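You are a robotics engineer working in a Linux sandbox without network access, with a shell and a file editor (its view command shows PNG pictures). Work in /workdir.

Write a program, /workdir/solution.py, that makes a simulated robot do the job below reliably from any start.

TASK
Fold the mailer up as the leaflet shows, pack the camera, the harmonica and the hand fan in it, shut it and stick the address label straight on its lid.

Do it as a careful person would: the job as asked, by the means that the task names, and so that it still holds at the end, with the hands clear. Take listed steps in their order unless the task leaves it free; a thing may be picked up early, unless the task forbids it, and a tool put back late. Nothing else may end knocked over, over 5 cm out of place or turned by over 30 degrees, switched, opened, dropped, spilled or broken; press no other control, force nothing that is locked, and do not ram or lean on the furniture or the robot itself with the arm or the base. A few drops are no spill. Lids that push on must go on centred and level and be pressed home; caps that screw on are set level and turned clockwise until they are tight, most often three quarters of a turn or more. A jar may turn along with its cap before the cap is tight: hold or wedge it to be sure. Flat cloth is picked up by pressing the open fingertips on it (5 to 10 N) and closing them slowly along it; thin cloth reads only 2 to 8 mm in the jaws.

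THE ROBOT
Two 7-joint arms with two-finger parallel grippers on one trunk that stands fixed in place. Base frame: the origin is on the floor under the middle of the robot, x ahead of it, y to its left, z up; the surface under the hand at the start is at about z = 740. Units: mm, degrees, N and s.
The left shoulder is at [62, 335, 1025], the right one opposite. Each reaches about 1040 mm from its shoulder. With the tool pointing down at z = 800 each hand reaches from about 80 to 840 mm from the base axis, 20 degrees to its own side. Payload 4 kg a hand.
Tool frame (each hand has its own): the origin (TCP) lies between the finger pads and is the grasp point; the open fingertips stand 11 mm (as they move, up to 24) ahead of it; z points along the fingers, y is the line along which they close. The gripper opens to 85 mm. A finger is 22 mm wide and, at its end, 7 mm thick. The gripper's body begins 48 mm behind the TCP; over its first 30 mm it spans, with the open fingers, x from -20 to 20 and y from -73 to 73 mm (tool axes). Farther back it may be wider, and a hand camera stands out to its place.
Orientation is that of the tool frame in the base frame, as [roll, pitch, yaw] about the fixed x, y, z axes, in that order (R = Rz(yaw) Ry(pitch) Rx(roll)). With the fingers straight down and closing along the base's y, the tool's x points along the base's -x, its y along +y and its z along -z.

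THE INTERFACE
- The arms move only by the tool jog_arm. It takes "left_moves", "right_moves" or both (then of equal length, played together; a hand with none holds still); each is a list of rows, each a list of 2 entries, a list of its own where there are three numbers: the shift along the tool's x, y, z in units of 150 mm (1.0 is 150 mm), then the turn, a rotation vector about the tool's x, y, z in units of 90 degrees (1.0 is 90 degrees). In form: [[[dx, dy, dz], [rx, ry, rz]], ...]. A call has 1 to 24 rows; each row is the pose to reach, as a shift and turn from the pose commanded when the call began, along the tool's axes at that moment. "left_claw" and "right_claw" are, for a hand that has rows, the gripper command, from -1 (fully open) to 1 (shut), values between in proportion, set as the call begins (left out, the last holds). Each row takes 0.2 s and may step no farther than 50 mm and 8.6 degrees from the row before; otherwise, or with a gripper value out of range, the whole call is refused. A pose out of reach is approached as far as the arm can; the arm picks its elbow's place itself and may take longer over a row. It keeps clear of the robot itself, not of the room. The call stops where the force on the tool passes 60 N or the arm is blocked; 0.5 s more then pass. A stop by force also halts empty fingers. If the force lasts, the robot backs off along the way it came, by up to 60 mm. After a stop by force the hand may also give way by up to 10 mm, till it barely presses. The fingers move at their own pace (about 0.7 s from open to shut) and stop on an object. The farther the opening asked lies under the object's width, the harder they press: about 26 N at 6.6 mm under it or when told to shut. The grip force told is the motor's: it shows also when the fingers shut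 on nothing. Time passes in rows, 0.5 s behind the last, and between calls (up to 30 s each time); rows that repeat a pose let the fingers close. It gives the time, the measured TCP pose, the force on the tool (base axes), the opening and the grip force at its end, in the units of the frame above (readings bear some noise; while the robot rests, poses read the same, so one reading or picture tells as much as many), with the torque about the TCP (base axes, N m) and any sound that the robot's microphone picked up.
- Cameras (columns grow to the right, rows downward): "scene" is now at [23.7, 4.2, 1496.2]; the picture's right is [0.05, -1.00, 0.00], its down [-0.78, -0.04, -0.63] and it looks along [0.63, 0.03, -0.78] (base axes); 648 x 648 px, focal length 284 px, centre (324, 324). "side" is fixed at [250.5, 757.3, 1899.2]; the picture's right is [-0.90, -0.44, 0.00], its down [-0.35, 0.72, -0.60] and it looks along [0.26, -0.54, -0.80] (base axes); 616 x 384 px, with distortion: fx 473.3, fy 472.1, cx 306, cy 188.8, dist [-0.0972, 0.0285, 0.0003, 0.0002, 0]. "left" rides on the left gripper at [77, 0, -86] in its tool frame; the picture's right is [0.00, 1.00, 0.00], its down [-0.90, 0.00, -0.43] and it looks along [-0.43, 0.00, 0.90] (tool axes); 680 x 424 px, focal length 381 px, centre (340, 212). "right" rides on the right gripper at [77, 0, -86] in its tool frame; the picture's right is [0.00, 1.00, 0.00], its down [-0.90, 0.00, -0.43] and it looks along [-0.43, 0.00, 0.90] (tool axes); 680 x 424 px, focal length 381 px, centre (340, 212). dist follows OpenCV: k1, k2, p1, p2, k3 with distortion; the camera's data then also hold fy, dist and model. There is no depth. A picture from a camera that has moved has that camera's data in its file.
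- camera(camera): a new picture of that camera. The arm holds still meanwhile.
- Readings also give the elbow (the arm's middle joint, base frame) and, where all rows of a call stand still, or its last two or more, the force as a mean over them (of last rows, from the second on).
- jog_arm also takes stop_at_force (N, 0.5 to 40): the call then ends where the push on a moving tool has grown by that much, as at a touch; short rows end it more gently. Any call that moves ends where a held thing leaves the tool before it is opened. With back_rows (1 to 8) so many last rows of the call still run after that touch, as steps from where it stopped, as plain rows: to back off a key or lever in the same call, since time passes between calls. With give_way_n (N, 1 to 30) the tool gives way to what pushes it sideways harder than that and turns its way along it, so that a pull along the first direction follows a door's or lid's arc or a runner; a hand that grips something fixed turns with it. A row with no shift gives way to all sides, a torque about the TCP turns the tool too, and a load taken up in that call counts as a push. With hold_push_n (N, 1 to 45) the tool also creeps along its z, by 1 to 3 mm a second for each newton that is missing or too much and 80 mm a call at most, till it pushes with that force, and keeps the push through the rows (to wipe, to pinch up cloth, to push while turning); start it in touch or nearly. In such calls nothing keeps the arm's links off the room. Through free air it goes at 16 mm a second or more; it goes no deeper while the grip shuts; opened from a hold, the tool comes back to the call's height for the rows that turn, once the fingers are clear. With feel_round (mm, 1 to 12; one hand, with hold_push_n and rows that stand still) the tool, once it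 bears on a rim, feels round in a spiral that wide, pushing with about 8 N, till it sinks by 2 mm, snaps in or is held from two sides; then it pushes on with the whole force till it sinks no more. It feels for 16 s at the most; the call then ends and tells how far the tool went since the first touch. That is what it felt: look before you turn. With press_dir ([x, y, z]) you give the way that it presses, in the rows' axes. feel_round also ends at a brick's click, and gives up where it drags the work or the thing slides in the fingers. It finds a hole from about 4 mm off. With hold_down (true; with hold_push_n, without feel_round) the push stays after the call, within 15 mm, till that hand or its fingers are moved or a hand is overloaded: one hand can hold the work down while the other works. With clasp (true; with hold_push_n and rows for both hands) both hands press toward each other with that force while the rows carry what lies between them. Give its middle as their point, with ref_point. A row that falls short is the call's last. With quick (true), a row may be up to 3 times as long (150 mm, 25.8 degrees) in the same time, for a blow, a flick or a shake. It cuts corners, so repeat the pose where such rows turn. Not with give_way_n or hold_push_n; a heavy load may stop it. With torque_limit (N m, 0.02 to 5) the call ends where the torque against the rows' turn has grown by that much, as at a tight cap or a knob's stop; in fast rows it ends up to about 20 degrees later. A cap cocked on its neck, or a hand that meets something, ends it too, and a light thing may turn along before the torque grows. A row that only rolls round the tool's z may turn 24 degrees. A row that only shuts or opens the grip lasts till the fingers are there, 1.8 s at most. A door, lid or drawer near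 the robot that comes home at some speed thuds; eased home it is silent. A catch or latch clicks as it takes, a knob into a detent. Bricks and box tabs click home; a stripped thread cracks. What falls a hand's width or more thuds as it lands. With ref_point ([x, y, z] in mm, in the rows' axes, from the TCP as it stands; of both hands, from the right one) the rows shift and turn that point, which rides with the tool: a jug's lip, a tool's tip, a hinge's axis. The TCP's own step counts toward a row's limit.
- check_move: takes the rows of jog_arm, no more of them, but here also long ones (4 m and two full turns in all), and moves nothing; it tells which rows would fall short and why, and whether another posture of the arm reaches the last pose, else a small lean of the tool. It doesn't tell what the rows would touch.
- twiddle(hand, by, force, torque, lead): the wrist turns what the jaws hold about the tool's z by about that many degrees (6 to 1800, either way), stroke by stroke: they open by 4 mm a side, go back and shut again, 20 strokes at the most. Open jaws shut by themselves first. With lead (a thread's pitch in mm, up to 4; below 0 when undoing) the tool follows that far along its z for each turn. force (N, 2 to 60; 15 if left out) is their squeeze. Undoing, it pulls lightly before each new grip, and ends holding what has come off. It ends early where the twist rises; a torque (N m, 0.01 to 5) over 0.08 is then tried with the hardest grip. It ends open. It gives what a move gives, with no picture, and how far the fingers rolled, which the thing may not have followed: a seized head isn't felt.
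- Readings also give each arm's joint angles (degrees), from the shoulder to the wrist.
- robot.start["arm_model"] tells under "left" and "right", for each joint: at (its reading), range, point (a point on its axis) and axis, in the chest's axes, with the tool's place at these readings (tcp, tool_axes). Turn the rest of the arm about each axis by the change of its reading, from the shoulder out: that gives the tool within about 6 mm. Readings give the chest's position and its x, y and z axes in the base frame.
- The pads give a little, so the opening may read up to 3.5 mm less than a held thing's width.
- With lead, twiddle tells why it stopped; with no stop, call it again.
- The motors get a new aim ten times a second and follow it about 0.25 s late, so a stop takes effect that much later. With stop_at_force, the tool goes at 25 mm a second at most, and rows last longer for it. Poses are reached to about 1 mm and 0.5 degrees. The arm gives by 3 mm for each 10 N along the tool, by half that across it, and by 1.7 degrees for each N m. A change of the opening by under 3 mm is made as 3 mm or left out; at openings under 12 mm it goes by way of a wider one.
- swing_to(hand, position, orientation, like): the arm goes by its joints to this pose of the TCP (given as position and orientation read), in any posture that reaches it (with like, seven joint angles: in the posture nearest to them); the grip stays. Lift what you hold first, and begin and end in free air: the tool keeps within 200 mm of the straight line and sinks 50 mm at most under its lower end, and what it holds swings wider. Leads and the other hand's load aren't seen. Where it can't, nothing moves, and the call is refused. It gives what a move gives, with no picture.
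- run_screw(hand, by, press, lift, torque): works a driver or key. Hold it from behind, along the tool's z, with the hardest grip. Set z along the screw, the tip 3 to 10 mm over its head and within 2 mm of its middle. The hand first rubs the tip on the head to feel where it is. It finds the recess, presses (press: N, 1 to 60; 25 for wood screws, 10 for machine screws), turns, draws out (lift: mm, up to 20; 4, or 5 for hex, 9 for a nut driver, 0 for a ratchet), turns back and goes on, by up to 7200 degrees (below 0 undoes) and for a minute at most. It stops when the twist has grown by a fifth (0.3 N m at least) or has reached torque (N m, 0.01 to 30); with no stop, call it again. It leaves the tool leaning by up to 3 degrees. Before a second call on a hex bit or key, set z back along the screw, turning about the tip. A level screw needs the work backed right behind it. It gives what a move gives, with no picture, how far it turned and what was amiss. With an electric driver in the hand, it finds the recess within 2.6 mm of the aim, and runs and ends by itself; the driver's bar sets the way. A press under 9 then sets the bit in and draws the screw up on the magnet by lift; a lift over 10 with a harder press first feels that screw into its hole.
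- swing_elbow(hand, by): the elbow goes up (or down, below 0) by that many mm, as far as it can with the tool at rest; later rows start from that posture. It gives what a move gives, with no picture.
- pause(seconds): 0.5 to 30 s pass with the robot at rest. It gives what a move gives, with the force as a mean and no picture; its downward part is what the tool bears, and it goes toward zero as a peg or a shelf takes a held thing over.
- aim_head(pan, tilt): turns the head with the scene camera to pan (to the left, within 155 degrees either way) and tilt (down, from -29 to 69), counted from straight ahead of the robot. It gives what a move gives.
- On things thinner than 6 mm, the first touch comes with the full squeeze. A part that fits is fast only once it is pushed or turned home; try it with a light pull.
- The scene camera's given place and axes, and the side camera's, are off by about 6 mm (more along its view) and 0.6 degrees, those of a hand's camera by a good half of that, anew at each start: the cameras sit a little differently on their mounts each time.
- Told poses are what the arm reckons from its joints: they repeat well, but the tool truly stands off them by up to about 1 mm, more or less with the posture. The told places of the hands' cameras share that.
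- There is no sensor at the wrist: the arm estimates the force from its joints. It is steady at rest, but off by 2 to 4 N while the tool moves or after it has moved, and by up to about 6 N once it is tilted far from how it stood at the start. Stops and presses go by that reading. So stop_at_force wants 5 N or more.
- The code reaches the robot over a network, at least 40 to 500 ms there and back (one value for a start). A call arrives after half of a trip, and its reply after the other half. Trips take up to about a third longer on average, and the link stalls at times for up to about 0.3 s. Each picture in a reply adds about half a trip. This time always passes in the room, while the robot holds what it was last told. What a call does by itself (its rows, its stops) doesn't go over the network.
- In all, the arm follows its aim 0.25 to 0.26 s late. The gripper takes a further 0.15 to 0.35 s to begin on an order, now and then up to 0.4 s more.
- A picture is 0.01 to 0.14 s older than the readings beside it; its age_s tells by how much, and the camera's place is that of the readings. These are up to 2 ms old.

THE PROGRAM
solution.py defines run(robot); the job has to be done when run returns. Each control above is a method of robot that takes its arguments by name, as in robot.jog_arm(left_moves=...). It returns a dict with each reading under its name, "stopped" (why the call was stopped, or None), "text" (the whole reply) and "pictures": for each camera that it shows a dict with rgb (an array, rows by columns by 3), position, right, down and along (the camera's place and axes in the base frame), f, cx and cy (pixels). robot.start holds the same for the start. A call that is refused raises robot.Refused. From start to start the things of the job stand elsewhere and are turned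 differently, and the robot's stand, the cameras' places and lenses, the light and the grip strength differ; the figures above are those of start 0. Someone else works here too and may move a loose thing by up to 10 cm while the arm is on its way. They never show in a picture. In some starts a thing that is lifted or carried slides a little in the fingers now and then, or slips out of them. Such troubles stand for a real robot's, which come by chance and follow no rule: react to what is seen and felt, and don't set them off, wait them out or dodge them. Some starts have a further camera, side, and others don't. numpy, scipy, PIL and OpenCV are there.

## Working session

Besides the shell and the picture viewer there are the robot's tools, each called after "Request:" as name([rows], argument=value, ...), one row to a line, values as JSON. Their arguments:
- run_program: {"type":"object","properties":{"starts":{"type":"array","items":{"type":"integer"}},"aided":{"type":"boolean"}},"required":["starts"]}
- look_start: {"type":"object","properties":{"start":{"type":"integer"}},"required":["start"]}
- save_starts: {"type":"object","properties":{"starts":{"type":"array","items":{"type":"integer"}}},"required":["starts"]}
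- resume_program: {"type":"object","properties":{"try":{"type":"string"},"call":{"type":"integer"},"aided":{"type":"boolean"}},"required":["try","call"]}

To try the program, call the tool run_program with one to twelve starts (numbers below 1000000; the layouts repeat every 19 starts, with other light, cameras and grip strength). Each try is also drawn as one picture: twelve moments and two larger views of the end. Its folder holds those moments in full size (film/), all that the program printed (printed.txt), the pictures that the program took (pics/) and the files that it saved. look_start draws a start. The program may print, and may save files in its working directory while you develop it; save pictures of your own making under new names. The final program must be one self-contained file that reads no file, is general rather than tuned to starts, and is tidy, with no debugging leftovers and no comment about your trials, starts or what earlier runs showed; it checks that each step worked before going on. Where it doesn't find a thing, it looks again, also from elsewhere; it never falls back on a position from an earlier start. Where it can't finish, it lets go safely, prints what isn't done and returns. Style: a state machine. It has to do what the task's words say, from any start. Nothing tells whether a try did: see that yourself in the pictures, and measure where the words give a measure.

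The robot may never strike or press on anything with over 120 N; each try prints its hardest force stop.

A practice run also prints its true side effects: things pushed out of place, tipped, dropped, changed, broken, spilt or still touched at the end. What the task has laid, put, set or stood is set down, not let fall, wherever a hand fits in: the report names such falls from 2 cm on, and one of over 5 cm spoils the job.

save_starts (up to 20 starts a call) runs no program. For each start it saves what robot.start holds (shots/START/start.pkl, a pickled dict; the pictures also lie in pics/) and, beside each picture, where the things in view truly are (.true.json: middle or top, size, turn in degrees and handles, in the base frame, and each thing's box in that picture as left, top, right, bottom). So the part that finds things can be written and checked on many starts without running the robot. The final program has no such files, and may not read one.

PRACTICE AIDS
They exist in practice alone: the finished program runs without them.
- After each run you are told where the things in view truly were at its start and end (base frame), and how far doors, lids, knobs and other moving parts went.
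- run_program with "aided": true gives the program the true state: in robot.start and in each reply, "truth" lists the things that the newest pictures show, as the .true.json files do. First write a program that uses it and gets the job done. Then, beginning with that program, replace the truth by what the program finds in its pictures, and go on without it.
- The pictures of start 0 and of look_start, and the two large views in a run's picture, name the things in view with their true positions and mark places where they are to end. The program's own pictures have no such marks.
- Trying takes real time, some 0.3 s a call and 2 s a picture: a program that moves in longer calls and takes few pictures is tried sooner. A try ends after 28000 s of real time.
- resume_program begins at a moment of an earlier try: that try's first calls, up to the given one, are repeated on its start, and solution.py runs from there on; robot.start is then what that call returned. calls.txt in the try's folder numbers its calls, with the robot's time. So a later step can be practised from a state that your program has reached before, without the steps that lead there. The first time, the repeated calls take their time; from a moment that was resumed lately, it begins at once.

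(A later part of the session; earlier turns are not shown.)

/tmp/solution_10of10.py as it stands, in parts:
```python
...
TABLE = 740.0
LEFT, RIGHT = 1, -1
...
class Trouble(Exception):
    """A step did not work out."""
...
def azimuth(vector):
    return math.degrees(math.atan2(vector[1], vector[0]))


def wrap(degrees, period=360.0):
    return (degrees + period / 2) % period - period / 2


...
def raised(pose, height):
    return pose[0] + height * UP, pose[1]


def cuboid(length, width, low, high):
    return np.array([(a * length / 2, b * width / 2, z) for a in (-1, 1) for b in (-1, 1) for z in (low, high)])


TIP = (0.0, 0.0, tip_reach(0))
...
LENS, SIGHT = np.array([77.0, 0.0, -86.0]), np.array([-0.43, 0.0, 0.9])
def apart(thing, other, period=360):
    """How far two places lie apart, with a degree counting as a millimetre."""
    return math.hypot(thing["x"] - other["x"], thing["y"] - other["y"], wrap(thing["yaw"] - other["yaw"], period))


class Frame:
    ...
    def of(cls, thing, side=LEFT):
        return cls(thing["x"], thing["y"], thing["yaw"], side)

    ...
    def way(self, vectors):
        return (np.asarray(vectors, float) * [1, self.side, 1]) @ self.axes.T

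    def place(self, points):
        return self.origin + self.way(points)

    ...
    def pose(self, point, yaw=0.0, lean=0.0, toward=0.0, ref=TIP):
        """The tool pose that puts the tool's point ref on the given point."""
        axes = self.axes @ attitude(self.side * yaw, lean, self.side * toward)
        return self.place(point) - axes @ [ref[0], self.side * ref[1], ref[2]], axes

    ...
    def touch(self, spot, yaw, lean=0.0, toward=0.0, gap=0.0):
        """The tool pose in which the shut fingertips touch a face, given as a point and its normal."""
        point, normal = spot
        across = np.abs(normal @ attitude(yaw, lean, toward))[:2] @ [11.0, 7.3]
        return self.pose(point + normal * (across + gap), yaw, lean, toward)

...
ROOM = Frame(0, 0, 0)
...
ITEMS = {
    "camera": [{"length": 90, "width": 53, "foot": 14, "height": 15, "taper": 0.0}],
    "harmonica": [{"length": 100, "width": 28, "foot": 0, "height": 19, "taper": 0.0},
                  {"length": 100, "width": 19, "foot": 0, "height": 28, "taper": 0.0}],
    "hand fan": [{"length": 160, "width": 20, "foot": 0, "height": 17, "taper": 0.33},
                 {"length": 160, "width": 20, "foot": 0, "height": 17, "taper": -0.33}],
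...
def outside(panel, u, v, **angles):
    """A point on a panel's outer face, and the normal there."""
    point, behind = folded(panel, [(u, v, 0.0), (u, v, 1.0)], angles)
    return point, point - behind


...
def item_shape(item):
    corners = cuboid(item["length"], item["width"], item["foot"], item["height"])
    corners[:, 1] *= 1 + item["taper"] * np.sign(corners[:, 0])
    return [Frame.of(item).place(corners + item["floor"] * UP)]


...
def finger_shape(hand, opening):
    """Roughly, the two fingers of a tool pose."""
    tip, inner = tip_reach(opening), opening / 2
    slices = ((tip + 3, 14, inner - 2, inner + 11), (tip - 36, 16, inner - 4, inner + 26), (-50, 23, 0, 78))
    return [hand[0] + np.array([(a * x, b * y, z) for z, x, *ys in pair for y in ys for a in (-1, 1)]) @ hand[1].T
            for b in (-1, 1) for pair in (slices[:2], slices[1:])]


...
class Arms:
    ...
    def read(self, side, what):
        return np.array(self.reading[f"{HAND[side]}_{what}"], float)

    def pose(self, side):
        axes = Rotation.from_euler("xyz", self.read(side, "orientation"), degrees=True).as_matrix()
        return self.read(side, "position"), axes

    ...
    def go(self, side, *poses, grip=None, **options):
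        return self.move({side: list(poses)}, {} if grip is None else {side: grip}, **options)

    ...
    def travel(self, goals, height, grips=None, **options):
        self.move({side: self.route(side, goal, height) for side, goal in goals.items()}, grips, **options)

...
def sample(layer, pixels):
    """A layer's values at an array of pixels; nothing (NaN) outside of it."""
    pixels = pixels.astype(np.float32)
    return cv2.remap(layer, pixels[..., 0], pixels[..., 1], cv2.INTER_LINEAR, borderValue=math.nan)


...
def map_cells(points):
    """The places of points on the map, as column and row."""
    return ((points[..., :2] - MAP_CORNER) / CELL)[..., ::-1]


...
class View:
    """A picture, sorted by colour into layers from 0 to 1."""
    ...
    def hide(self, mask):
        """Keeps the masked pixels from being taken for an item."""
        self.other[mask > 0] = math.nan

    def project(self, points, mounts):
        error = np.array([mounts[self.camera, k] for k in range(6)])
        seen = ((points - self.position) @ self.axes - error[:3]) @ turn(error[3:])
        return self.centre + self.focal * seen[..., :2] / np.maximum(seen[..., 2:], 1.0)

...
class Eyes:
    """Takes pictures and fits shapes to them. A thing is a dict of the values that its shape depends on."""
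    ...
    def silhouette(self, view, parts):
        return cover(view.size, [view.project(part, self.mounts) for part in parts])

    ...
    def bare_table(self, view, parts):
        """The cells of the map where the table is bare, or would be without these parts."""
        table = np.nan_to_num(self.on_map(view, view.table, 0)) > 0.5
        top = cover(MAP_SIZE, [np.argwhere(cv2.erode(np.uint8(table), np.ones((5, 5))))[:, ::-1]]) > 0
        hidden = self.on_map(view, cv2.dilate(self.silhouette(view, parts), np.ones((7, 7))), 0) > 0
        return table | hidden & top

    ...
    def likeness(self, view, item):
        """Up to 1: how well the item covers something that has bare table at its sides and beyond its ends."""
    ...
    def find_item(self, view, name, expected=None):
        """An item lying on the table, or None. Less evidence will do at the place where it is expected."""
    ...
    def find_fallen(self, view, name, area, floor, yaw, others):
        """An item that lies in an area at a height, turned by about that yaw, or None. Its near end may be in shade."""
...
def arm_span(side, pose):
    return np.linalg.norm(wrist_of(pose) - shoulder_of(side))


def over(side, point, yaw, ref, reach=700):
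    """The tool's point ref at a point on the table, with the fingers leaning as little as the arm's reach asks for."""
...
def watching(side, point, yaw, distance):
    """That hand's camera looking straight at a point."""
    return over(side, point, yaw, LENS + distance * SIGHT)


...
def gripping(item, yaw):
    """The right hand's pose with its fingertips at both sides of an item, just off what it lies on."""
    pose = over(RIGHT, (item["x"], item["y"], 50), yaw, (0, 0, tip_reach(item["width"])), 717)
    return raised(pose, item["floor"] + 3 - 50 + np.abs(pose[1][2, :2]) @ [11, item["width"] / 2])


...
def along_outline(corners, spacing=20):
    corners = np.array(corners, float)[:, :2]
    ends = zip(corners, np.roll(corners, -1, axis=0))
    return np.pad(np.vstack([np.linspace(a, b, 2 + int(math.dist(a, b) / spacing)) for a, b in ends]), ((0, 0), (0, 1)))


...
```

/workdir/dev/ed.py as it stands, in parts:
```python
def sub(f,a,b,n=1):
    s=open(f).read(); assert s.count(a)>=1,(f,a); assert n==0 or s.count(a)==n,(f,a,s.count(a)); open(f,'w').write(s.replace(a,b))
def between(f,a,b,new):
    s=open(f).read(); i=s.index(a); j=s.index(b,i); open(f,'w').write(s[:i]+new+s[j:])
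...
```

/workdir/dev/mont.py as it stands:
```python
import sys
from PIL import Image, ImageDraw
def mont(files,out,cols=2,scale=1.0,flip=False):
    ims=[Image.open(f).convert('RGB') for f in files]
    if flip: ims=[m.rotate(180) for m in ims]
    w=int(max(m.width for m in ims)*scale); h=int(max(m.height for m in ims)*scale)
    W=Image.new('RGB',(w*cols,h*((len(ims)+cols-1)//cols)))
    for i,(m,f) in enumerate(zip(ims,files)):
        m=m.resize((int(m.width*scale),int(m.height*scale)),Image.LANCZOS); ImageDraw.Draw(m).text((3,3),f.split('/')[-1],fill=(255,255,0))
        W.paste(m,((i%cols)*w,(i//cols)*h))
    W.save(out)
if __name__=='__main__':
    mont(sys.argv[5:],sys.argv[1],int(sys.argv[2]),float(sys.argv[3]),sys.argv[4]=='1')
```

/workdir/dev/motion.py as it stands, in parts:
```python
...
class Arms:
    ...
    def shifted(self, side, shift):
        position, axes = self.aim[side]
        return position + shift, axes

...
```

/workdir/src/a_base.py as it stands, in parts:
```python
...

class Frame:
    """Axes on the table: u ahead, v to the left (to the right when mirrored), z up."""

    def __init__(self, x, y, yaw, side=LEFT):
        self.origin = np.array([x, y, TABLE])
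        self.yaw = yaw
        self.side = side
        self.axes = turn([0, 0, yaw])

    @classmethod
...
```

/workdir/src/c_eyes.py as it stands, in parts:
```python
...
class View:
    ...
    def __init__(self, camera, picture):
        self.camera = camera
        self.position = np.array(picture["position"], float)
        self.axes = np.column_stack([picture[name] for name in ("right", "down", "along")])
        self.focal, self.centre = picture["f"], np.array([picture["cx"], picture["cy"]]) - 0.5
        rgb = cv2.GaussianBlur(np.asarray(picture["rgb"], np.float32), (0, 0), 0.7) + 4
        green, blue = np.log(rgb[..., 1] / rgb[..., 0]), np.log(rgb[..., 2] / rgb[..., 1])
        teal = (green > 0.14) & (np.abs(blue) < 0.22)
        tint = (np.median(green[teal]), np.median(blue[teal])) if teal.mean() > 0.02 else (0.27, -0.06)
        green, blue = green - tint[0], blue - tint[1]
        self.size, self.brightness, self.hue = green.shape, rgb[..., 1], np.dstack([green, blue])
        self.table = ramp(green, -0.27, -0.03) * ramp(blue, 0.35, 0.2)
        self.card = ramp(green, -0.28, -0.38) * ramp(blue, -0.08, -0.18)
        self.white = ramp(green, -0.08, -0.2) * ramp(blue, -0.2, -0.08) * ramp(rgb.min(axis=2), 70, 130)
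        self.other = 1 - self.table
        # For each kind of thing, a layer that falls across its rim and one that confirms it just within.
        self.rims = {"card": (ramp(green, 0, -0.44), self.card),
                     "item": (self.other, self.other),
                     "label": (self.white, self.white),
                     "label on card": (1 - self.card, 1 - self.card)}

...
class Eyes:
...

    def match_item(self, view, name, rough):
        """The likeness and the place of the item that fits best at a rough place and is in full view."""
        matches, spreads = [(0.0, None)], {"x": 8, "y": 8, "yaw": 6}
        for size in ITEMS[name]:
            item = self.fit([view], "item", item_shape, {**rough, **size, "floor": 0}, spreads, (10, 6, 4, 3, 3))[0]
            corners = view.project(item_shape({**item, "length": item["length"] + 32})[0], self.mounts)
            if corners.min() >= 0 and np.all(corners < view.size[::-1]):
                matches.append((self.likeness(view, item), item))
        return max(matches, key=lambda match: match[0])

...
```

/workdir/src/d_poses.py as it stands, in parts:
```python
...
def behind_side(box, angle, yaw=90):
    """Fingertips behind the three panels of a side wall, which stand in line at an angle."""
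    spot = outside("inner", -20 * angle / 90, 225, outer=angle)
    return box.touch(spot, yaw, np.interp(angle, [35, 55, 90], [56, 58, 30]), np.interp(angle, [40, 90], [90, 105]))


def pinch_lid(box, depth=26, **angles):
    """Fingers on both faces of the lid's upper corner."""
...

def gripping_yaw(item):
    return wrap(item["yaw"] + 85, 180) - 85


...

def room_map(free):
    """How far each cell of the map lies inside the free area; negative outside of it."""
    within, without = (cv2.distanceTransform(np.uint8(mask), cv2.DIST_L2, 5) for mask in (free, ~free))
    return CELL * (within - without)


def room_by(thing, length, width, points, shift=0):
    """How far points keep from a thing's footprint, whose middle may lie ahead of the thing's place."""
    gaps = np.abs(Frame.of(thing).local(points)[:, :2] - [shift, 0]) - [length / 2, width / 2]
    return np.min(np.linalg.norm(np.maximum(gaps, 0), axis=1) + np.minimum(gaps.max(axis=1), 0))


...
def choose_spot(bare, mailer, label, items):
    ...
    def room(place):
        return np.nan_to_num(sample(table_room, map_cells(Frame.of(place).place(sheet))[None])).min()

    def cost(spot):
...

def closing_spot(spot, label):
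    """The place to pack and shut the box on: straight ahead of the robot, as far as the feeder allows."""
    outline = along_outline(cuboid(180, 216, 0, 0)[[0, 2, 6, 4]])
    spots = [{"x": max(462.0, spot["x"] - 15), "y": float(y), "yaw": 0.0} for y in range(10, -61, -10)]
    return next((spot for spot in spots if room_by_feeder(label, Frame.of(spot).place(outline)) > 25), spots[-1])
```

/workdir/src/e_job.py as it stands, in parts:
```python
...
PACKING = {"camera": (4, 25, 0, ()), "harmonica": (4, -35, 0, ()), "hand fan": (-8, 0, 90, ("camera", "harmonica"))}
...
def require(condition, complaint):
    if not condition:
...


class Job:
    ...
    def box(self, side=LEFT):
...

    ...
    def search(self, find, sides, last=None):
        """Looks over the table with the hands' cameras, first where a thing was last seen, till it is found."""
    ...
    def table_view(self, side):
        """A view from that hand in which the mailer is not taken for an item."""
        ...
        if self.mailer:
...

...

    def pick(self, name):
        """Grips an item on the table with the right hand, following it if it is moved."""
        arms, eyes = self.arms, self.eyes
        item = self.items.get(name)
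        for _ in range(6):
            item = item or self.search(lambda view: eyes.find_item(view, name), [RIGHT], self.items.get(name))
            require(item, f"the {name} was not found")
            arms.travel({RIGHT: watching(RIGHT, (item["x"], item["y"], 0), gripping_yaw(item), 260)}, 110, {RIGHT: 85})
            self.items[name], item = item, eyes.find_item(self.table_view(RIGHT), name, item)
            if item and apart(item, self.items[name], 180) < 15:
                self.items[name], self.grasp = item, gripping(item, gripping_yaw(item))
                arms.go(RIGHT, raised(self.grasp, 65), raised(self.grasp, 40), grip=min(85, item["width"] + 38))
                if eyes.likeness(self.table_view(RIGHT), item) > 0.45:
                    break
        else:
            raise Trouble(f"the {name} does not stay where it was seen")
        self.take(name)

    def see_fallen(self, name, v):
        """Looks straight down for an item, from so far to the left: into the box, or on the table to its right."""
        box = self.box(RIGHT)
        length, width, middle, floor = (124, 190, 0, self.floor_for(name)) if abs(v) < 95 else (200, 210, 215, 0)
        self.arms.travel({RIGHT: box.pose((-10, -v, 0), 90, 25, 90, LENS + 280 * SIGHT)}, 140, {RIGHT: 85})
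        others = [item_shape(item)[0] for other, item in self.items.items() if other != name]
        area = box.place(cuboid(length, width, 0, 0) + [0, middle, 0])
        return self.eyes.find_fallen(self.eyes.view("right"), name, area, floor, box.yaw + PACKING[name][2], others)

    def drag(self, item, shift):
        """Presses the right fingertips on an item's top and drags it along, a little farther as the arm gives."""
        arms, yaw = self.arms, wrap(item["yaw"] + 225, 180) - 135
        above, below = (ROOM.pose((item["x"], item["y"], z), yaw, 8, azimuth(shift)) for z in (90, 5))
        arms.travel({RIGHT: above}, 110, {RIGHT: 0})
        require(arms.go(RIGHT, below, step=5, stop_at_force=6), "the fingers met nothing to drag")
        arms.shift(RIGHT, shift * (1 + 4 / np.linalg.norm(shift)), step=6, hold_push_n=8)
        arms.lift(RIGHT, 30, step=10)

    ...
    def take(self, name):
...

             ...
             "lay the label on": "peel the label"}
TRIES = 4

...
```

```bash
cd /workdir; cp -r src /tmp/src_v2; cp dev/ed.py /tmp/ed.py; cat dev/ed.py; cat > /tmp/e.py <<'E'
exec(open('/workdir/dev/ed.py').read())
sub(D,'''    spot = outside("inner", -20 * angle / 90, 225, outer=angle)
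    return box.touch(spot, yaw, np.interp(angle, [35, 55, 90], [56, 58, 30]), np.interp(angle, [40, 90], [90, 105]))
''','''    spot = outside("inner", -20 * angle / 90, 225, outer=angle)
    lean, toward = np.interp(angle, [35, 55, 90], [56, 58, 30]), np.interp(angle, [40, 90], [90, 105])
    poses = [box.touch(spot, yaw, lean, toward - swerve) for swerve in range(21)]
    return next((pose for pose in poses if arm_span(box.side, pose) > 260), poses[-1])
''')
sub(A,'''class Frame:
''','''def shifted(thing, vector):
    return {**thing, "x": thing["x"] + vector[0], "y": thing["y"] + vector[1]}


class Frame:
''')
sub(C,'''    def match_item(self''','''    def stays(self, view, item):
        """Whether an item still fits its place, and better than the places a little along its length."""
        here, *nearby = (self.likeness(view, shifted(item, Frame.of(item).way((u, 0, 0)))) for u in (0, -20, 20))
        return here > max(0.45, *nearby)

    def match_item(self''')
sub(D,'''def room_map(free):''','''def along_rectangle(length, width, spacing=20):
    return along_outline(cuboid(length, width, 0, 0)[[0, 2, 6, 4]], spacing)


def room_map(free):''')
sub(D,'''def room_by(thing''','''def least_room(room, points):
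    return np.nan_to_num(sample(room, map_cells(points)[None])).min()


def room_by(thing''')
sub(D,'''        return np.nan_to_num(sample(table_room, map_cells(Frame.of(place).place(sheet))[None])).min()
''','''        return least_room(table_room, Frame.of(place).place(sheet))
''')
sub(D,'''    outline = along_outline(cuboid(180, 216, 0, 0)[[0, 2, 6, 4]])
''','''    outline = along_rectangle(180, 216)
''')
sub(D,'''def closing_spot(''','''def way_out(bare, item):
    """The shortest shift over bare table after which the fingers fit at both sides of an item; None if they do now."""
    room, frame = room_map(bare), Frame.of(item)
    body = frame.place(along_rectangle(item["length"], item["width"], 6))
    fingers = frame.place(along_rectangle(26, wide_of(item) + 16, 6))

    def cost(shift):
        squeeze = min(6, least_room(room, body)) - min(least_room(room, body + shift * k / 4) for k in range(1, 5))
        return np.linalg.norm(shift) + 10 * max(0, 16 - least_room(room, fingers + shift)) + 20 * max(0, squeeze)

    if least_room(room, fingers) > 3:
        return None
    shifts = (frame.way((u, v, 0)) for u in range(-70, 71, 10) for v in range(-50, 51, 10))
    return min(filter(np.any, shifts), key=cost)


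def closing_spot(''')
sub(D,'''def gripping_yaw(''','''def wide_of(item):
    """The opening with which the fingers come down round an item."""
    return min(85, item["width"] + 38)


def gripping_yaw(''')
between(J,'''    def pick(self, name):''','''    def see_fallen(''','''    def others(self, name):
        return [item_shape(item)[0] for other, item in self.items.items() if other != name]

    def find(self, view, name, expected=None):
        """That item in a view, where the others are not taken for it."""
        view.hide(self.eyes.silhouette(view, self.others(name)))
        return self.eyes.find_item(view, name, expected)

    def pick(self, name):
        """Grips an item on the table with the right hand, following it if it is moved, and making room round it."""
        arms, eyes, drags = self.arms, self.eyes, 0
        item = self.items[name]
        for _ in range(9):
            item = item or self.search(lambda view: self.find(view, name), [RIGHT], self.items[name])
            require(item, f"the {name} was not found")
            arms.travel({RIGHT: watching(RIGHT, (item["x"], item["y"], 0), gripping_yaw(item), 260)}, 110, {RIGHT: 85})
            view = self.table_view(RIGHT)
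            self.items[name], item = item, self.find(view, name, item)
            if not item or apart(item, self.items[name], 180) > 15:
                continue
            self.items[name], self.grasp = item, gripping(item, gripping_yaw(item))
            shift = way_out(eyes.bare_table(view, item_shape(item)), item)
            arms.go(RIGHT, raised(self.grasp, 65), raised(self.grasp, 40), grip=wide_of(item))
            if not eyes.stays(self.table_view(RIGHT), item):
                continue
            if shift is None or drags == 2:
                break
            self.drag(item, shift)
            item, drags = shifted(item, shift), drags + 1
        else:
            raise Trouble(f"the {name} does not stay where it was seen")
        self.take(name)

''')
sub(J,'''        others = [item_shape(item)[0] for other, item in self.items.items() if other != name]
        area = box.place(cuboid(length, width, 0, 0) + [0, middle, 0])
        return self.eyes.find_fallen(self.eyes.view("right"), name, area, floor, box.yaw + PACKING[name][2], others)
''','''        area, yaw = box.place(cuboid(length, width, 0, 0) + [0, middle, 0]), box.yaw + PACKING[name][2]
        return self.eyes.find_fallen(self.eyes.view("right"), name, area, floor, yaw, self.others(name))
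''')
sub(J,'''        arms, yaw = self.arms, wrap(item["yaw"] + 225, 180) - 135
        above, below = (ROOM.pose((item["x"], item["y"], z), yaw, 8, azimuth(shift)) for z in (90, 5))
        arms.travel({RIGHT: above}, 110, {RIGHT: 0})
''','''        arms, point, yaw = self.arms, (item["x"], item["y"], 5), wrap(item["yaw"] + 225, 180) - 135
        below = ROOM.pose(point, yaw, 8, azimuth(shift))
        if not 340 < arm_span(RIGHT, below) < 650:
            below = over(RIGHT, point, yaw, TIP, 650)
        arms.travel({RIGHT: raised(below, 85)}, 110, {RIGHT: 0})
''')
sub(J,'TRIES = 4','TRIES = 6')
E
python3 /tmp/e.py; diff -r /tmp/src_v2 src | grep -c .; grep -n "self.items" src/e_job.py | head -50
```

```text
def sub(f,a,b,n=1):
    s=open(f).read(); assert s.count(a)>=1,(f,a); assert n==0 or s.count(a)==n,(f,a,s.count(a)); open(f,'w').write(s.replace(a,b))
def between(f,a,b,new):
    s=open(f).read(); i=s.index(a); j=s.index(b,i); open(f,'w').write(s[:i]+new+s[j:])
A,B,C,D,J=['/workdir/src/%s.py'%n for n in ('a_base','b_arms','c_eyes','d_poses','e_job')]
125
21:        self.items = {}
141:        parts = [item_shape(item)[0] for item in self.items.values()]
146:        found = {name: self.eyes.find_item(view, name) for name in ITEMS if name not in self.items}
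147:        self.items.update({name: item for name, item in found.items() if item})
148:        return len(self.items) == len(ITEMS)
152:        self.spot = choose_spot(self.bare, self.mailer, self.label, self.items)
153:        for name in in_the_way(self.items, self.mailer, self.spot):
413:        return [item_shape(item)[0] for other, item in self.items.items() if other != name]
423:        item = self.items[name]
425:            item = item or self.search(lambda view: self.find(view, name), [RIGHT], self.items[name])
429:            self.items[name], item = item, self.find(view, name, item)
430:            if not item or apart(item, self.items[name], 180) > 15:
432:            self.items[name], self.grasp = item, gripping(item, gripping_yaw(item))
475:                self.items[name], self.grasp = item, box.swung(upright, (u, v, item["floor"] + 8), (v / 6, 0, 0))
490:            self.items[name] = {**item, "y": item["y"] - distance}
494:        arms, item = self.arms, self.items[name]
505:        return abs(self.arms.opening(RIGHT) - self.items[name]["width"]) < 6
518:        return CARD + max((self.items[other]["height"] for other in PACKING[name][3]), default=0)
522:        item, grasp = self.items[name], self.grasp
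523:        x, y = free_place(self.bare, self.mailer, spot, self.items, name)
532:        box, item, (position, axes), (u, v, yaw, _) = self.box(RIGHT), self.items[name], self.grasp, PACKING[name]
540:        self.items[name].update(x=x, y=y, yaw=self.mailer["yaw"] + PACKING[name][2], floor=floor)
```

```bash
cd /workdir; cat > /tmp/e.py <<'E'
exec(open('/workdir/dev/ed.py').read())
sub(J,'''        item = self.items[name]
        for _ in range(9):''','''        item = self.items.get(name)
        for _ in range(9):''')
sub(J,'[RIGHT], self.items[name])','[RIGHT], self.items.get(name))')
E
python3 /tmp/e.py; cat runs/124_start1017/pics/289_right.json; cat > dev/t_room.py <<'E'
import sys,glob,json,time
from PIL import Image
MOCK=1
for f in ('a_base','b_arms','c_eyes','d_poses','e_job'): exec(open(f'/workdir/src/{f}.py').read())
def load(f,opening):
    j=json.load(open(f[:-3]+'json')); j['rgb']=np.array(Image.open(f).convert('RGB')); v=View('right',j)
    y=np.array(j['right']); al=np.array(j['along']); dn=np.array(j['down'])
    x=-0.43*al-0.9*dn; z=0.9*al-0.43*dn; R=np.column_stack([x/np.linalg.norm(x),y,z/np.linalg.norm(z)])
    v.hide(E.silhouette(v,finger_shape((np.array(j['position'])-R@LENS,R),opening))); return v
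E=Eyes(None)
for d in sorted(sum((glob.glob('/workdir/runs/%s*'%a) for a in sys.argv[1:]),[])):
    fs=sorted(glob.glob(d+'/pics/*_right.png')); o=[]
    for i,f in enumerate(fs):
        j=json.load(open(f[:-3]+'json')); p,a=np.array(j['position']),np.array(j['along'])
        dist=(TABLE-p[2])/a[2]
        if abs(dist-260)>4 or (p+a*dist)[1]>-100: continue
        c=p+a*dist; yaw=azimuth(j['right'])-90; v=load(f,85)
        M=[(E.match_item(v,n,{'x':c[0],'y':c[1],'yaw':yaw}),n) for n in ITEMS]
        (lk,item),n=max(M,key=lambda m:m[0][0])
        if lk<0.6: o.append('%s:-'%f[-13:-10]); continue
        bare=E.bare_table(v,item_shape(item)); s=way_out(bare,item)
        r=least_room(room_map(bare),Frame.of(item).place(along_rectangle(26,wide_of(item)+16,6)))
        t='%s:%s %.2f room %.0f'%(f[-13:-10],n[:4],lk,r)+('' if s is None else ' DRAG%s'%np.round(s[:2]))
        j2=json.load(open(fs[i+1][:-3]+'json')) if i+1<len(fs) else j
        if j2['position'][2]<p[2]-40:
            v2=load(fs[i+1],wide_of(item)); L=[E.likeness(v2,shifted(item,Frame.of(item).way((u,0,0)))) for u in (0,-20,20)]
            t+=' near %.2f/%.2f'%(L[0],L[0]-max(L[1:]))+('' if E.stays(v2,item) else ' MOVED')
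        o.append(t)
    print(d.split('/')[-1],' | '.join(o))
E
python3 dev/t_room.py 120 124
```

```text
{"position": [736.0, -187.3, 977.2], "right": [0.9999, -0.0153, 0.006], "down": [-0.0163, -0.8971, 0.4414], "along": [-0.0014, -0.4415, -0.8972], "f": 380.9, "cx": 340.0, "cy": 212.0, "age_s": 0.027}120_start1001 275:came 0.98 room 61 near 0.97/0.53 | 293:harm 0.96 room 78 near 0.93/0.47 | 310:hand 0.94 room 59 near 0.89/0.99
120_start1002 271:came 0.92 room 46 near 0.91/0.51 | 289:- | 291:harm 0.94 room 81 near 0.92/0.42 | 309:hand 0.99 room 81 near 0.99/0.87
120_start1003 279:came 0.91 room 74 near 0.90/0.50 | 297:harm 0.97 room 63 near 0.93/0.44 | 315:hand 0.99 room 73 near 0.98/1.09
120_start1004 287:harm 0.98 room 75 near 0.98/0.54 | 305:hand 0.99 room 92 near 0.98/0.86
120_start1005 023:came 0.89 room 5 near 0.80/0.46 | 285:came 0.92 room 17 near 0.85/0.81 | 303:harm 0.90 room 56 near 0.85/0.43 | 321:hand 0.85 room 71 near 0.64/0.53
120_start1006 274:came 0.93 room 68 near 0.89/0.54 | 292:harm 0.94 room 64 near 0.90/0.38 | 309:hand 0.95 room 72 near 0.91/0.70
120_start1007 269:came 0.97 room 7 near 0.92/0.53 | 287:harm 0.97 room 60 near 0.96/0.51 | 305:hand 0.95 room 84 near 0.71/0.59
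120_start1008 272:came 0.89 room 63 near 0.87/0.49 | 290:harm 0.96 room 41 near 0.95/0.45 | 308:hand 0.96 room 89 near 0.93/0.85
120_start1009 265:came 0.98 room 32 near 0.98/0.57 | 283:harm 0.96 room 59 near 0.95/0.56 | 301:hand 0.98 room 86 near 0.94/0.87
120_start1010 026:came 0.65 room 5 near 0.64/0.58 | 285:came 0.79 room 35 near 0.79/0.43 | 303:harm 0.98 room 36 near 0.98/0.50 | 320:hand 0.98 room 88 near 0.95/0.91
124_start1011 021:harm 0.97 room 43 near 0.97/0.70 | 035:hand 0.98 room 59 near 0.98/0.91 | 306:came 0.77 room 65 near 0.77/0.35 | 324:harm 0.97 room 76 near 0.97/0.80 | 341:hand 0.99 room 77 near 0.60/-0.04 MOVED | 360:- | 364:hand 0.98 room 77 near 0.98/0.90
124_start1012 022:hand 0.92 room 49 near 0.88/0.82 | 281:came 0.88 room 33 near 0.87/0.53 | 302:came 0.89 room 60 near 0.87/0.53 | 323:came 0.90 room 67 near 0.86/0.53 | 341:harm 0.95 room 21 near 0.92/0.57 | 363:- | 369:harm 0.92 room 67 near 0.89/0.53 | 387:hand 0.93 room 76 near 0.88/0.84
124_start1013 021:came 0.99 room 22 near 0.93/0.54 | 278:came 0.99 room 10 near 0.93/0.64 | 296:harm 1.00 room 6 near 1.00/0.52 | 314:hand 0.95 room 87 near -0.17/-0.31 MOVED | 318:- | 320:hand 0.96 room 24 near 0.64/0.50
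124_start1014 269:came 0.85 room 47 near 0.83/0.42 | 287:harm 0.99 room 91 near 0.99/0.48 | 305:hand 0.98 room 86 near 0.80/0.69
124_start1015 016:harm 0.99 room 11 near 0.97/0.65 | 278:came 0.98 room 79 near -0.22/-0.07 MOVED | 282:- | 284:came 0.98 room 74 near 0.98/0.55 | 302:harm 0.99 room 66 near 0.97/0.61 | 320:hand 0.98 room 89 near 0.92/0.82
124_start1016 022:came 0.86 room 38 near 0.82/0.47 | 284:came 0.85 room 66 near 0.82/0.46 | 302:harm 0.97 room 54 near 0.95/0.52 | 319:hand 0.93 room 82 near 0.91/0.90
124_start1017 019:harm 0.79 room -18 DRAG[ 24. -32.] near 0.76/0.45 | 311:- | 313:came 0.92 room -11 DRAG[-2. 50.] near 0.92/0.57 | 335:came 0.92 room -14 DRAG[ 5. 60.] near 0.93/0.57 | 357:came 0.89 room -15 DRAG[30. -5.] near 0.88/0.57
124_start1018 283:came 0.99 room 44 near 0.99/0.56 | 301:harm 0.95 room 79 near 0.93/0.47 | 319:hand 0.99 room 87 near 0.99/0.97
124_start1019 271:came 0.90 room 34 near 0.87/0.49 | 289:harm 0.97 room 61 near 0.97/0.51 | 306:hand 0.99 room 85 near 0.99/0.89
124_start1029 026:- | 377:- | 395:harm 0.91 room 35 near 0.87/0.39 | 412:hand 0.93 room 69 near 0.86/0.52
```

```bash
cd /workdir; cat > /tmp/t.py <<'E'
import sys; sys.argv=['x','zzz']
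exec(open('/workdir/dev/t_room.py').read())
ims=[]
for f in ['124_start1029/pics/026','124_start1029/pics/377','120_start1010/pics/026','120_start1010/pics/285','124_start1011/pics/306','120_start1004/pics/269']:
    f='/workdir/runs/'+f+'_right.png'; v=load(f,85); rgb=np.array(Image.open(f).convert('RGB'))
    j=json.load(open(f[:-3]+'json')); p,a=np.array(j['position']),np.array(j['along']); c=p+a*(TABLE-p[2])/a[2]
    lk,item=E.match_item(v,'camera',{'x':c[0],'y':c[1],'yaw':azimuth(j['right'])-90}); it=E.find_item(v,'camera')
    print(f[14:],(TABLE-p[2])/a[2],lk,it and E.likeness(v,it))
    o=np.dstack([np.nan_to_num(v.other,nan=.5)*255]*3).astype('u1')
    if item: cv2.polylines(o,[cv2.convexHull(v.project(item_shape(item)[0],E.mounts).astype('i4'))],True,(255,0,0))
    ims.append(np.vstack([rgb[60:360,200:480],o[60:360,200:480]]))
Image.fromarray(np.hstack(ims)).save('/workdir/v/a.png')
E
python3 /tmp/t.py
```

```text
124_start1029/pics/026_right.png 258.4891051874793 0.5815853934800543 None
124_start1029/pics/377_right.png 258.9928057553957 0.5676051443442702 None
120_start1010/pics/026_right.png 260.5711755589993 0.6490606120855773 None
120_start1010/pics/285_right.png 260.4790419161676 0.7895380379632115 0.7890389636158943
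124_start1011/pics/306_right.png 260.7158638974812 0.7744900253601372 0.7747240788303316
120_start1004/pics/269_right.png 266.05607059086344 0.9931754392091534 0.9906822850462049
```

View /workdir/v/a.png

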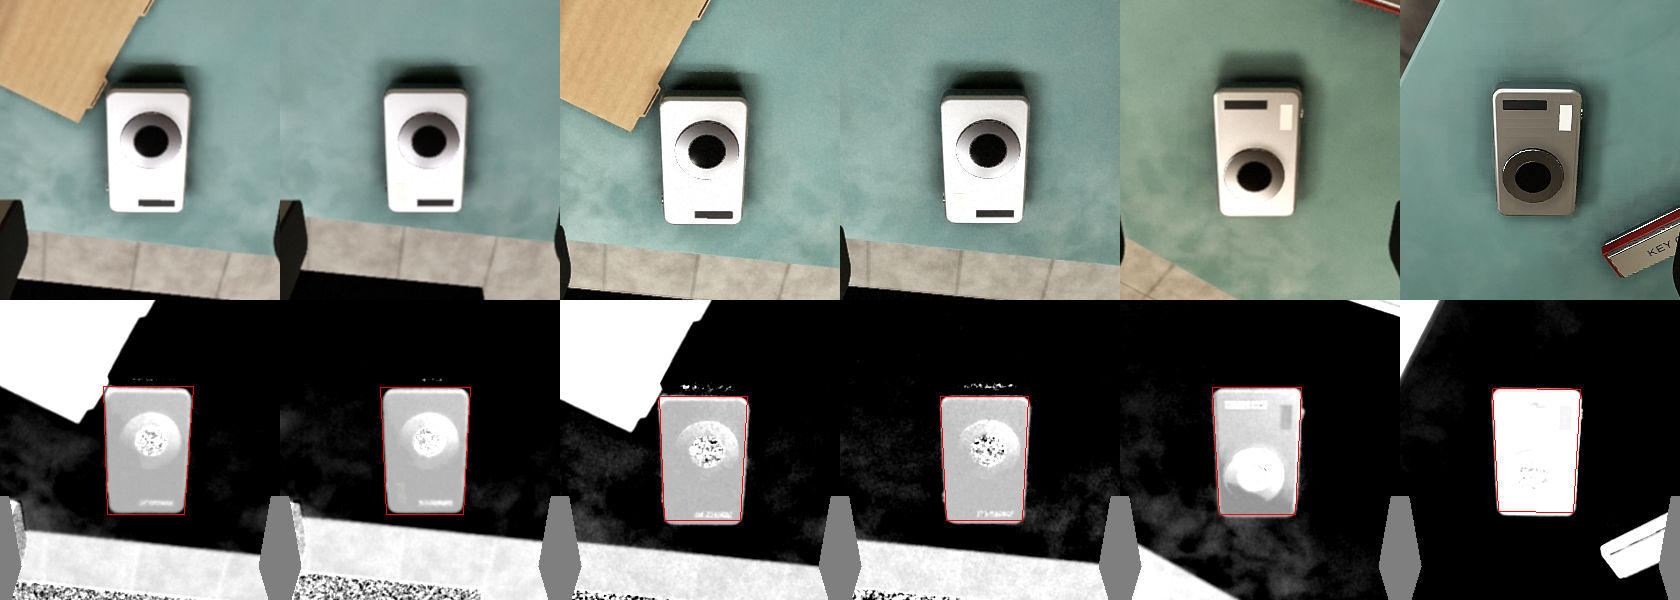

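```bash
cd /workdir; cat dev/t_items.py; python3 dev/t_items.py > /tmp/before.txt 2>&1; tail -25 /tmp/before.txt | cut -c1-200; cat > /tmp/e.py <<'E'
exec(open('/workdir/dev/ed.py').read())
sub(C,'self.other = 1 - self.table','self.other = np.maximum(1 - self.table, self.white)')
E
python3 /tmp/e.py; python3 /tmp/t.py; python3 dev/t_room.py 120 124 | sed 's/ room [0-9]*//g'
```

```text
exec(open('/workdir/dev/off.py').read())
for d in sorted(glob.glob(f'/workdir/runs/{sys.argv[1]}*')):
    run=os.path.basename(d); cams,L=load(run); out=[]; TT={}
    for e in cams:
        if e['camera']!='right' or e['right_grip_width']<50 or e['right_position'][2]>930: continue
        eyes,job=checkpoint(run,e['n']); v=seen(eyes,e); h=hand_of(e,'right')
        T=[t for t in e.get('truth',[]) if t['name'] in ITEMS]; t=min(T,key=lambda t:np.linalg.norm(np.array(t['centre'])-h[0]-h[1]@[-30,0,100])); name=t['name']
        P={'x':t['centre'][0],'y':t['centre'][1],'yaw':t['yaw']}
        if e['right_position'][2]<830: out.append('low %.2f|'%eyes.likeness(v,it)); continue
        it=eyes.find_item(v,name,{**P,**ITEMS[name][0]})
        if it: out.append('%s %.2f (%.0f %.0f %.0f)'%(name[:3],eyes.likeness(v,it),*Frame.of(P).local([it['x'],it['y'],0])[:2],wrap(it['yaw']-t['yaw'],180)))
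        else: out.append(name[:3]+' -')
    print(run[4:],' '.join(out))
Traceback (most recent call last):
  File "/workdir/dev/t_items.py", line 2, in <module>
    for d in sorted(glob.glob(f'/workdir/runs/{sys.argv[1]}*')):
                                               ~~~~~~~~^^^
IndexError: list index out of range
124_start1029/pics/026_right.png 258.4891051874793 0.7608604093875329 0.7615947644990229
124_start1029/pics/377_right.png 258.9928057553957 0.7242565741762519 None
120_start1010/pics/026_right.png 260.5711755589993 0.8381010591288032 0.8416169575625645
120_start1010/pics/285_right.png 260.4790419161676 0.9564311234280467 0.9560500597581267
124_start1011/pics/306_right.png 260.7158638974812 0.8827811600640416 0.8825712474063039
120_start1004/pics/269_right.png 266.05607059086344 0.9961883925716393 0.9940105777932331
120_start1001 275:came 0.98 near 0.97/0.53 | 293:harm 0.96 near 0.93/0.47 | 310:hand 0.94 near 0.89/0.99
120_start1002 271:came 0.97 near 0.95/0.53 | 289:- | 291:harm 0.95 near 0.94/0.44 | 309:hand 0.99 near 0.99/0.87
120_start1003 279:came 0.98 near 0.97/0.56 | 297:harm 0.97 near 0.94/0.48 | 315:hand 0.99 near 0.98/1.09
120_start1004 287:harm 0.98 near 0.98/0.54 | 305:hand 0.99 near 0.98/0.86
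120_start1005 023:came 0.89 near 0.80/0.45 | 285:came 0.92 near 0.85/0.81 | 303:harm 0.91 near 0.85/0.43 | 321:hand 0.85 near 0.64/0.55
120_start1006 274:came 0.94 near 0.90/0.55 | 292:harm 0.94 near 0.90/0.38 | 309:hand 0.95 near 0.91/0.70
120_start1007 269:came 0.98 near 0.95/0.54 | 287:harm 0.98 near 0.97/0.51 | 305:hand 0.95 near 0.71/0.59
120_start1008 272:came 0.97 near 0.96/0.56 | 290:harm 0.98 near 0.98/0.51 | 308:hand 0.96 near 0.93/0.85
120_start1009 265:came 0.99 near 0.99/0.57 | 283:harm 0.97 near 0.96/0.57 | 301:hand 0.98 near 0.94/0.87
120_start1010 026:came 0.84 near 0.82/0.70 | 285:came 0.96 near 0.95/0.54 | 303:harm 0.98 near 0.99/0.50 | 320:hand 0.98 near 0.95/0.91
124_start1011 021:harm 0.97 near 0.97/0.70 | 035:hand 0.98 near 0.98/0.91 | 306:came 0.88 near 0.86/0.45 | 324:harm 0.97 near 0.97/0.80 | 341:hand 0.99 near 0.60/-0.04 MOVED | 360:- | 364:hand 0.98 near 0.98/0.90
124_start1012 022:hand 0.92 near 0.88/0.82 | 281:came 0.93 near 0.91/0.54 | 302:came 0.93 near 0.91/0.54 | 323:came 0.93 near 0.90/0.54 | 341:harm 0.95 near 0.92/0.57 | 363:- | 369:harm 0.92 near 0.89/0.54 | 387:hand 0.93 near 0.88/0.84
124_start1013 021:came 0.99 near 0.93/0.55 | 278:came 0.99 near 0.93/0.64 | 296:harm 1.00 near 1.00/0.52 | 314:hand 0.95 near -0.17/-0.31 MOVED | 318:- | 320:hand 0.96 near 0.64/0.50
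124_start1014 269:came 0.97 near 0.92/0.51 | 287:harm 0.99 near 0.99/0.48 | 305:hand 0.98 near 0.80/0.69
124_start1015 016:harm 0.99 near 0.97/0.65 | 278:came 0.98 near -0.22/-0.07 MOVED | 282:- | 284:came 0.98 near 0.98/0.56 | 302:harm 0.99 near 0.97/0.61 | 320:hand 0.98 near 0.92/0.82
124_start1016 022:came 0.96 near 0.93/0.54 | 284:came 0.94 near 0.90/0.51 | 302:harm 0.97 near 0.95/0.52 | 319:hand 0.93 near 0.91/0.90
124_start1017 019:harm 0.79-18 DRAG[ 24. -32.] near 0.77/0.47 | 311:- | 313:came 0.92-11 DRAG[-2. 50.] near 0.93/0.57 | 335:came 0.93-14 DRAG[ 5. 60.] near 0.93/0.57 | 357:came 0.89-15 DRAG[30. -5.] near 0.88/0.57
124_start1018 283:came 0.99 near 0.99/0.57 | 301:harm 0.96 near 0.93/0.47 | 319:hand 0.99 near 0.99/0.97
124_start1019 271:came 0.94 near 0.92/0.53 | 289:harm 0.97 near 0.97/0.51 | 306:hand 0.99 near 0.99/0.89
124_start1029 026:came 0.76 near 0.67/0.71 | 377:came 0.72 near 0.59/0.26 | 395:harm 0.92 near 0.87/0.39 | 412:hand 0.93 near 0.86/0.52
```

```bash
cd /workdir; cat > /tmp/t2.py <<'E'
import sys; sys.argv=['x','zzz']
exec(open('/workdir/dev/t_room.py').read())
for d in sorted(glob.glob('/workdir/runs/12[04]*')):
    R=[];T=[]
    for f in sorted(glob.glob(d+'/pics/*_right.png'))[1:]:
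        j=json.load(open(f[:-3]+'json'))
        if abs((TABLE-j['position'][2])/j['along'][2]-260)>10 and abs((TABLE-j['position'][2])/j['along'][2]-440)>10: continue
        v=load(f,85); rgb=cv2.GaussianBlur(np.array(Image.open(f).convert('RGB'),'f4'),(0,0),.7)+4
        m=cv2.erode(np.uint8(v.table>.6),np.ones((9,9)))>0
        R.append(np.percentile(rgb.min(2)[m],99.9)); T.append(np.median((np.log(rgb[...,1]/rgb[...,0])-v.hue[...,0])))
    print(d[-4:],round(max(R)),np.round([min(T),max(T)],2),end=' | ')
f='/workdir/runs/124_start1029/pics/377_right.png'; v=load(f,85); print(np.array(Image.open(f))[240,340],v.hue[240,340],v.other[240,340])
E
python3 /tmp/t2.py
```

```text
1001 177 [0.25 0.26] | 1002 156 [0.2  0.22] | 1003 154 [0.23 0.26] | 1004 163 [0.24 0.26] | 1005 172 [0.29 0.33] | 1006 158 [0.25 0.26] | 1007 176 [0.17 0.17] | 1008 137 [0.22 0.26] | 1009 177 [0.23 0.26] | 1010 186 [0.21 0.24] | 1011 166 [0.17 0.19] | 1012 165 [0.29 0.32] | 1013 164 [0.25 0.27] | 1014 170 [0.26 0.3 ] | 1015 161 [0.31 0.33] | 1016 158 [0.23 0.26] | 1017 140 [0.24 0.26] | 1018 161 [0.28 0.31] | 1019 146 [0.25 0.28] | 1029 179 [0.2  0.23] | [253 254 254] [-0.19985741  0.03617311] 0.99881184
```

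```bash
cd /workdir; python3 dev/b.py 125_start1017 "pack the camera" stop="fold the right wing"; cat dev/drops.py | head -40
```

```text
resume 125_start1017 call 247 pack the camera
INJ=[None]; JOB=[None]
_go=Arms.go
def _inject(self,side,*poses,**k):
    if INJ[0] is not None and k.get('carrying') and len(poses)==2 and poses[0][0][2]>poses[1][0][2]+20 and 'step' not in k:
        box=JOB[0].box(); v,INJ[0]=INJ[0],None
        a,b=self.aim[side][0],poses[0][0]; va,vb=box.local(a)[1],box.local(b)[1]
        P=lambda v:(a+(b-a)*min(1,(v-va)/(vb-va)),poses[0][1])
        _go(self,side,P(v-25)); w=self.opening(side)
        _go(self,side,P(v+20),grip=min(85,w+25)); self.grip(side,0)
        raise Trouble('injected')
    return _go(self,side,*poses,**k)
Arms.go=_inject
def _state(job):
    job.eyes.view('scene'); job.eyes.view('left'); o=[]
    for n in ITEMS:
        t=TRUE.get(n)
        if t and abs(job.box().local(t['centre'])[1])<250: o.append('%s%s y%d t%d'%(n[-3:],job.box().local(t['centre']).round().astype(int).tolist(),wrap(t['yaw']-job.mailer['yaw'],180),t['tilt']))
    return ' '.join(o)
_drag=Job.drag
def _d(self,item,shift):
    print('    drag',self.box().local([item['x'],item['y'],740]).round()[:2],round(item['yaw']),'by',np.round(shift[:2])); _drag(self,item,shift); print('      ->',_state(self))
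Job.drag=_d
def _stress(self,name):
    JOB[0]=self; drops=DROPS.get(name)
    for i,v in enumerate(drops or [None]):
        INJ[0]=v; self.brought.discard(name)
        for k in range(5):
            try: self.pack(name); print('  OK',name,v,'#%d'%CALLS[0],_state(self)); break
            except Trouble as t:
                self.recover(False); print('  trouble',name,v,'#%d'%CALLS[0],str(t)[:60],'|',_state(self))
        else: raise SystemExit
        if i+1<len(drops or []):
            self.retrieve(name); self.look()
for _n in PACKING: STATES['pack the '+_n]=(_stress,(_n,),STATES['pack the '+_n][2])
```

Request:
resume_program(try="124_start1017", call=274, aided=true)

```text
start 1017: the program ran to its end; ended at 672 s after 63 calls; force stops 0; side effects: none; picture: runs/126_start1017/film.png
truly, at the start (base frame, mm): mailer middle [477.0, 24.0, 741.0], turned -111.0 degrees; camera middle [802.0, -273.0, 750.0], turned -94.0 degrees; mailer inside top [481.0, 23.0, 743.0], turned -111.0 degrees; harmonica middle [650.0, -218.0, 749.0], turned -143.0 degrees; hand fan middle [525.0, -373.0, 748.0], turned 104.0 degrees; address label middle [414.0, 405.0, 815.0], turned -68.0 degrees; mailer left outer wall middle [525.0, 154.0, 741.0], turned to 0.0 degrees (shut 90.0, open 0.0); mailer left wall top middle [539.0, 189.0, 741.0], turned to 0.0 degrees (shut 90.0, open 0.0); mailer left inner wall middle [552.0, 224.0, 741.0], turned to 0.0 degrees (shut 90.0, open 0.0); mailer left front ear middle [431.0, 179.0, 741.0], turned to -0.0 degrees (shut 90.0, open 0.0); mailer left back ear middle [613.0, 111.0, 741.0], turned to 0.0 degrees (shut 90.0, open 0.0); mailer front wall middle [385.0, 59.0, 741.0], turned to 0.0 degrees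 (shut 90.0, open 0.0); mailer right inner wall middle [402.0, -175.0, 741.0], turned to 0.0 degrees (shut 90.0, open 0.0); mailer back wall middle [569.0, -10.0, 741.0], turned to -0.0 degrees (shut 90.0, open 0.0); mailer right wall top middle [415.0, -140.0, 741.0], turned to 0.0 degrees (shut 90.0, open 0.0); mailer left lid wing middle [702.0, 66.0, 741.0], turned to 0.0 degrees (shut 90.0, open 0.0)
truly, at the end (base frame, mm): mailer middle [462.0, 9.0, 741.0], turned -90.0 degrees; camera middle [467.0, 34.0, 753.0], turned 0.0 degrees; mailer inside top [466.0, 9.0, 743.0], turned -90.0 degrees; harmonica middle [466.0, -26.0, 752.0], turned 0.0 degrees; hand fan middle [452.0, 10.0, 771.0], turned 90.0 degrees; address label middle [414.0, 405.0, 815.0], turned -68.0 degrees; mailer right lid wing middle [539.0, -109.0, 873.0], turned to 5.2 degrees (shut 90.0, open 0.0); mailer left lid wing middle [541.0, 127.0, 872.0], turned to 0.8 degrees (shut 90.0, open 0.0); mailer tuck flap middle [563.0, 9.0, 962.0], turned to -0.9 degrees (shut 90.0, open 0.0); mailer right wall top middle [462.0, -92.0, 810.0], turned to 92.3 degrees (shut 90.0, open 0.0); mailer left wall top middle [462.0, 109.0, 811.0], turned to 89.8 degrees (shut 90.0, open 0.0); mailer right outer wall middle [462.0, -95.0, 776.0], turned to 89.6 degrees (shut 90.0, open 0.0); mailer left outer wall middle [462.0, 112.0, 776.0], turned to 89.6 degrees (shut 90.0, open 0.0); mailer right front ear middle [427.0, -92.0, 775.0], turned to 89.6 degrees (shut 90.0, open 0.0); mailer right inner wall middle [462.0, -88.0, 776.0], turned to 87.1 degrees (shut 90.0, open 0.0); mailer left front ear middle [427.0, 109.0, 775.0], turned to 89.7 degrees (shut 90.0, open 0.0)
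truly, parts that move: mailer left outer wall turns from 90 (shut) to 0 (open) degrees: 0 at the start, 0 to 90.4 on the way, 89.6 at the end; mailer left wall top turns from 90 (shut) to 0 (open) degrees: 0 at the start, -1.2 to 98.5 on the way, 89.8 at the end; mailer left inner wall turns from 90 (shut) to 0 (open) degrees: 0 at the start, 0 to 108.1 on the way, 89.6 at the end; mailer left front ear turns from 90 (shut) to 0 (open) degrees: -0 at the start, -78.2 to 169 on the way, 89.7 at the end; mailer left back ear turns from 90 (shut) to 0 (open) degrees: 0 at the start, -2.8 to 90 on the way, 89.6 at the end; mailer front wall turns from 90 (shut) to 0 (open) degrees: 0 at the start, 0 to 161.3 on the way, 90.1 at the end; mailer right inner wall turns from 90 (shut) to 0 (open) degrees: 0 at the start, -0.3 to 110.2 on the way, 87.1 at the end; mailer back wall turns from 90 (shut) to 0 (open) degrees: -0 at the start, -0 to 89.6 on the way, 89.2 at the end
  #310 [462 10 0.1] err 0 1 0 lid=-13 Rwing=5
fold the right wing #310 t671
FAILS []
```

```bash
cd /workdir; P=runs/126_start1017/pics; python3 dev/mont.py v/a.png 4 0.5 0 $(ls $P/*_right.png | tail -14 | head -12)
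```

```text
(no output)
```

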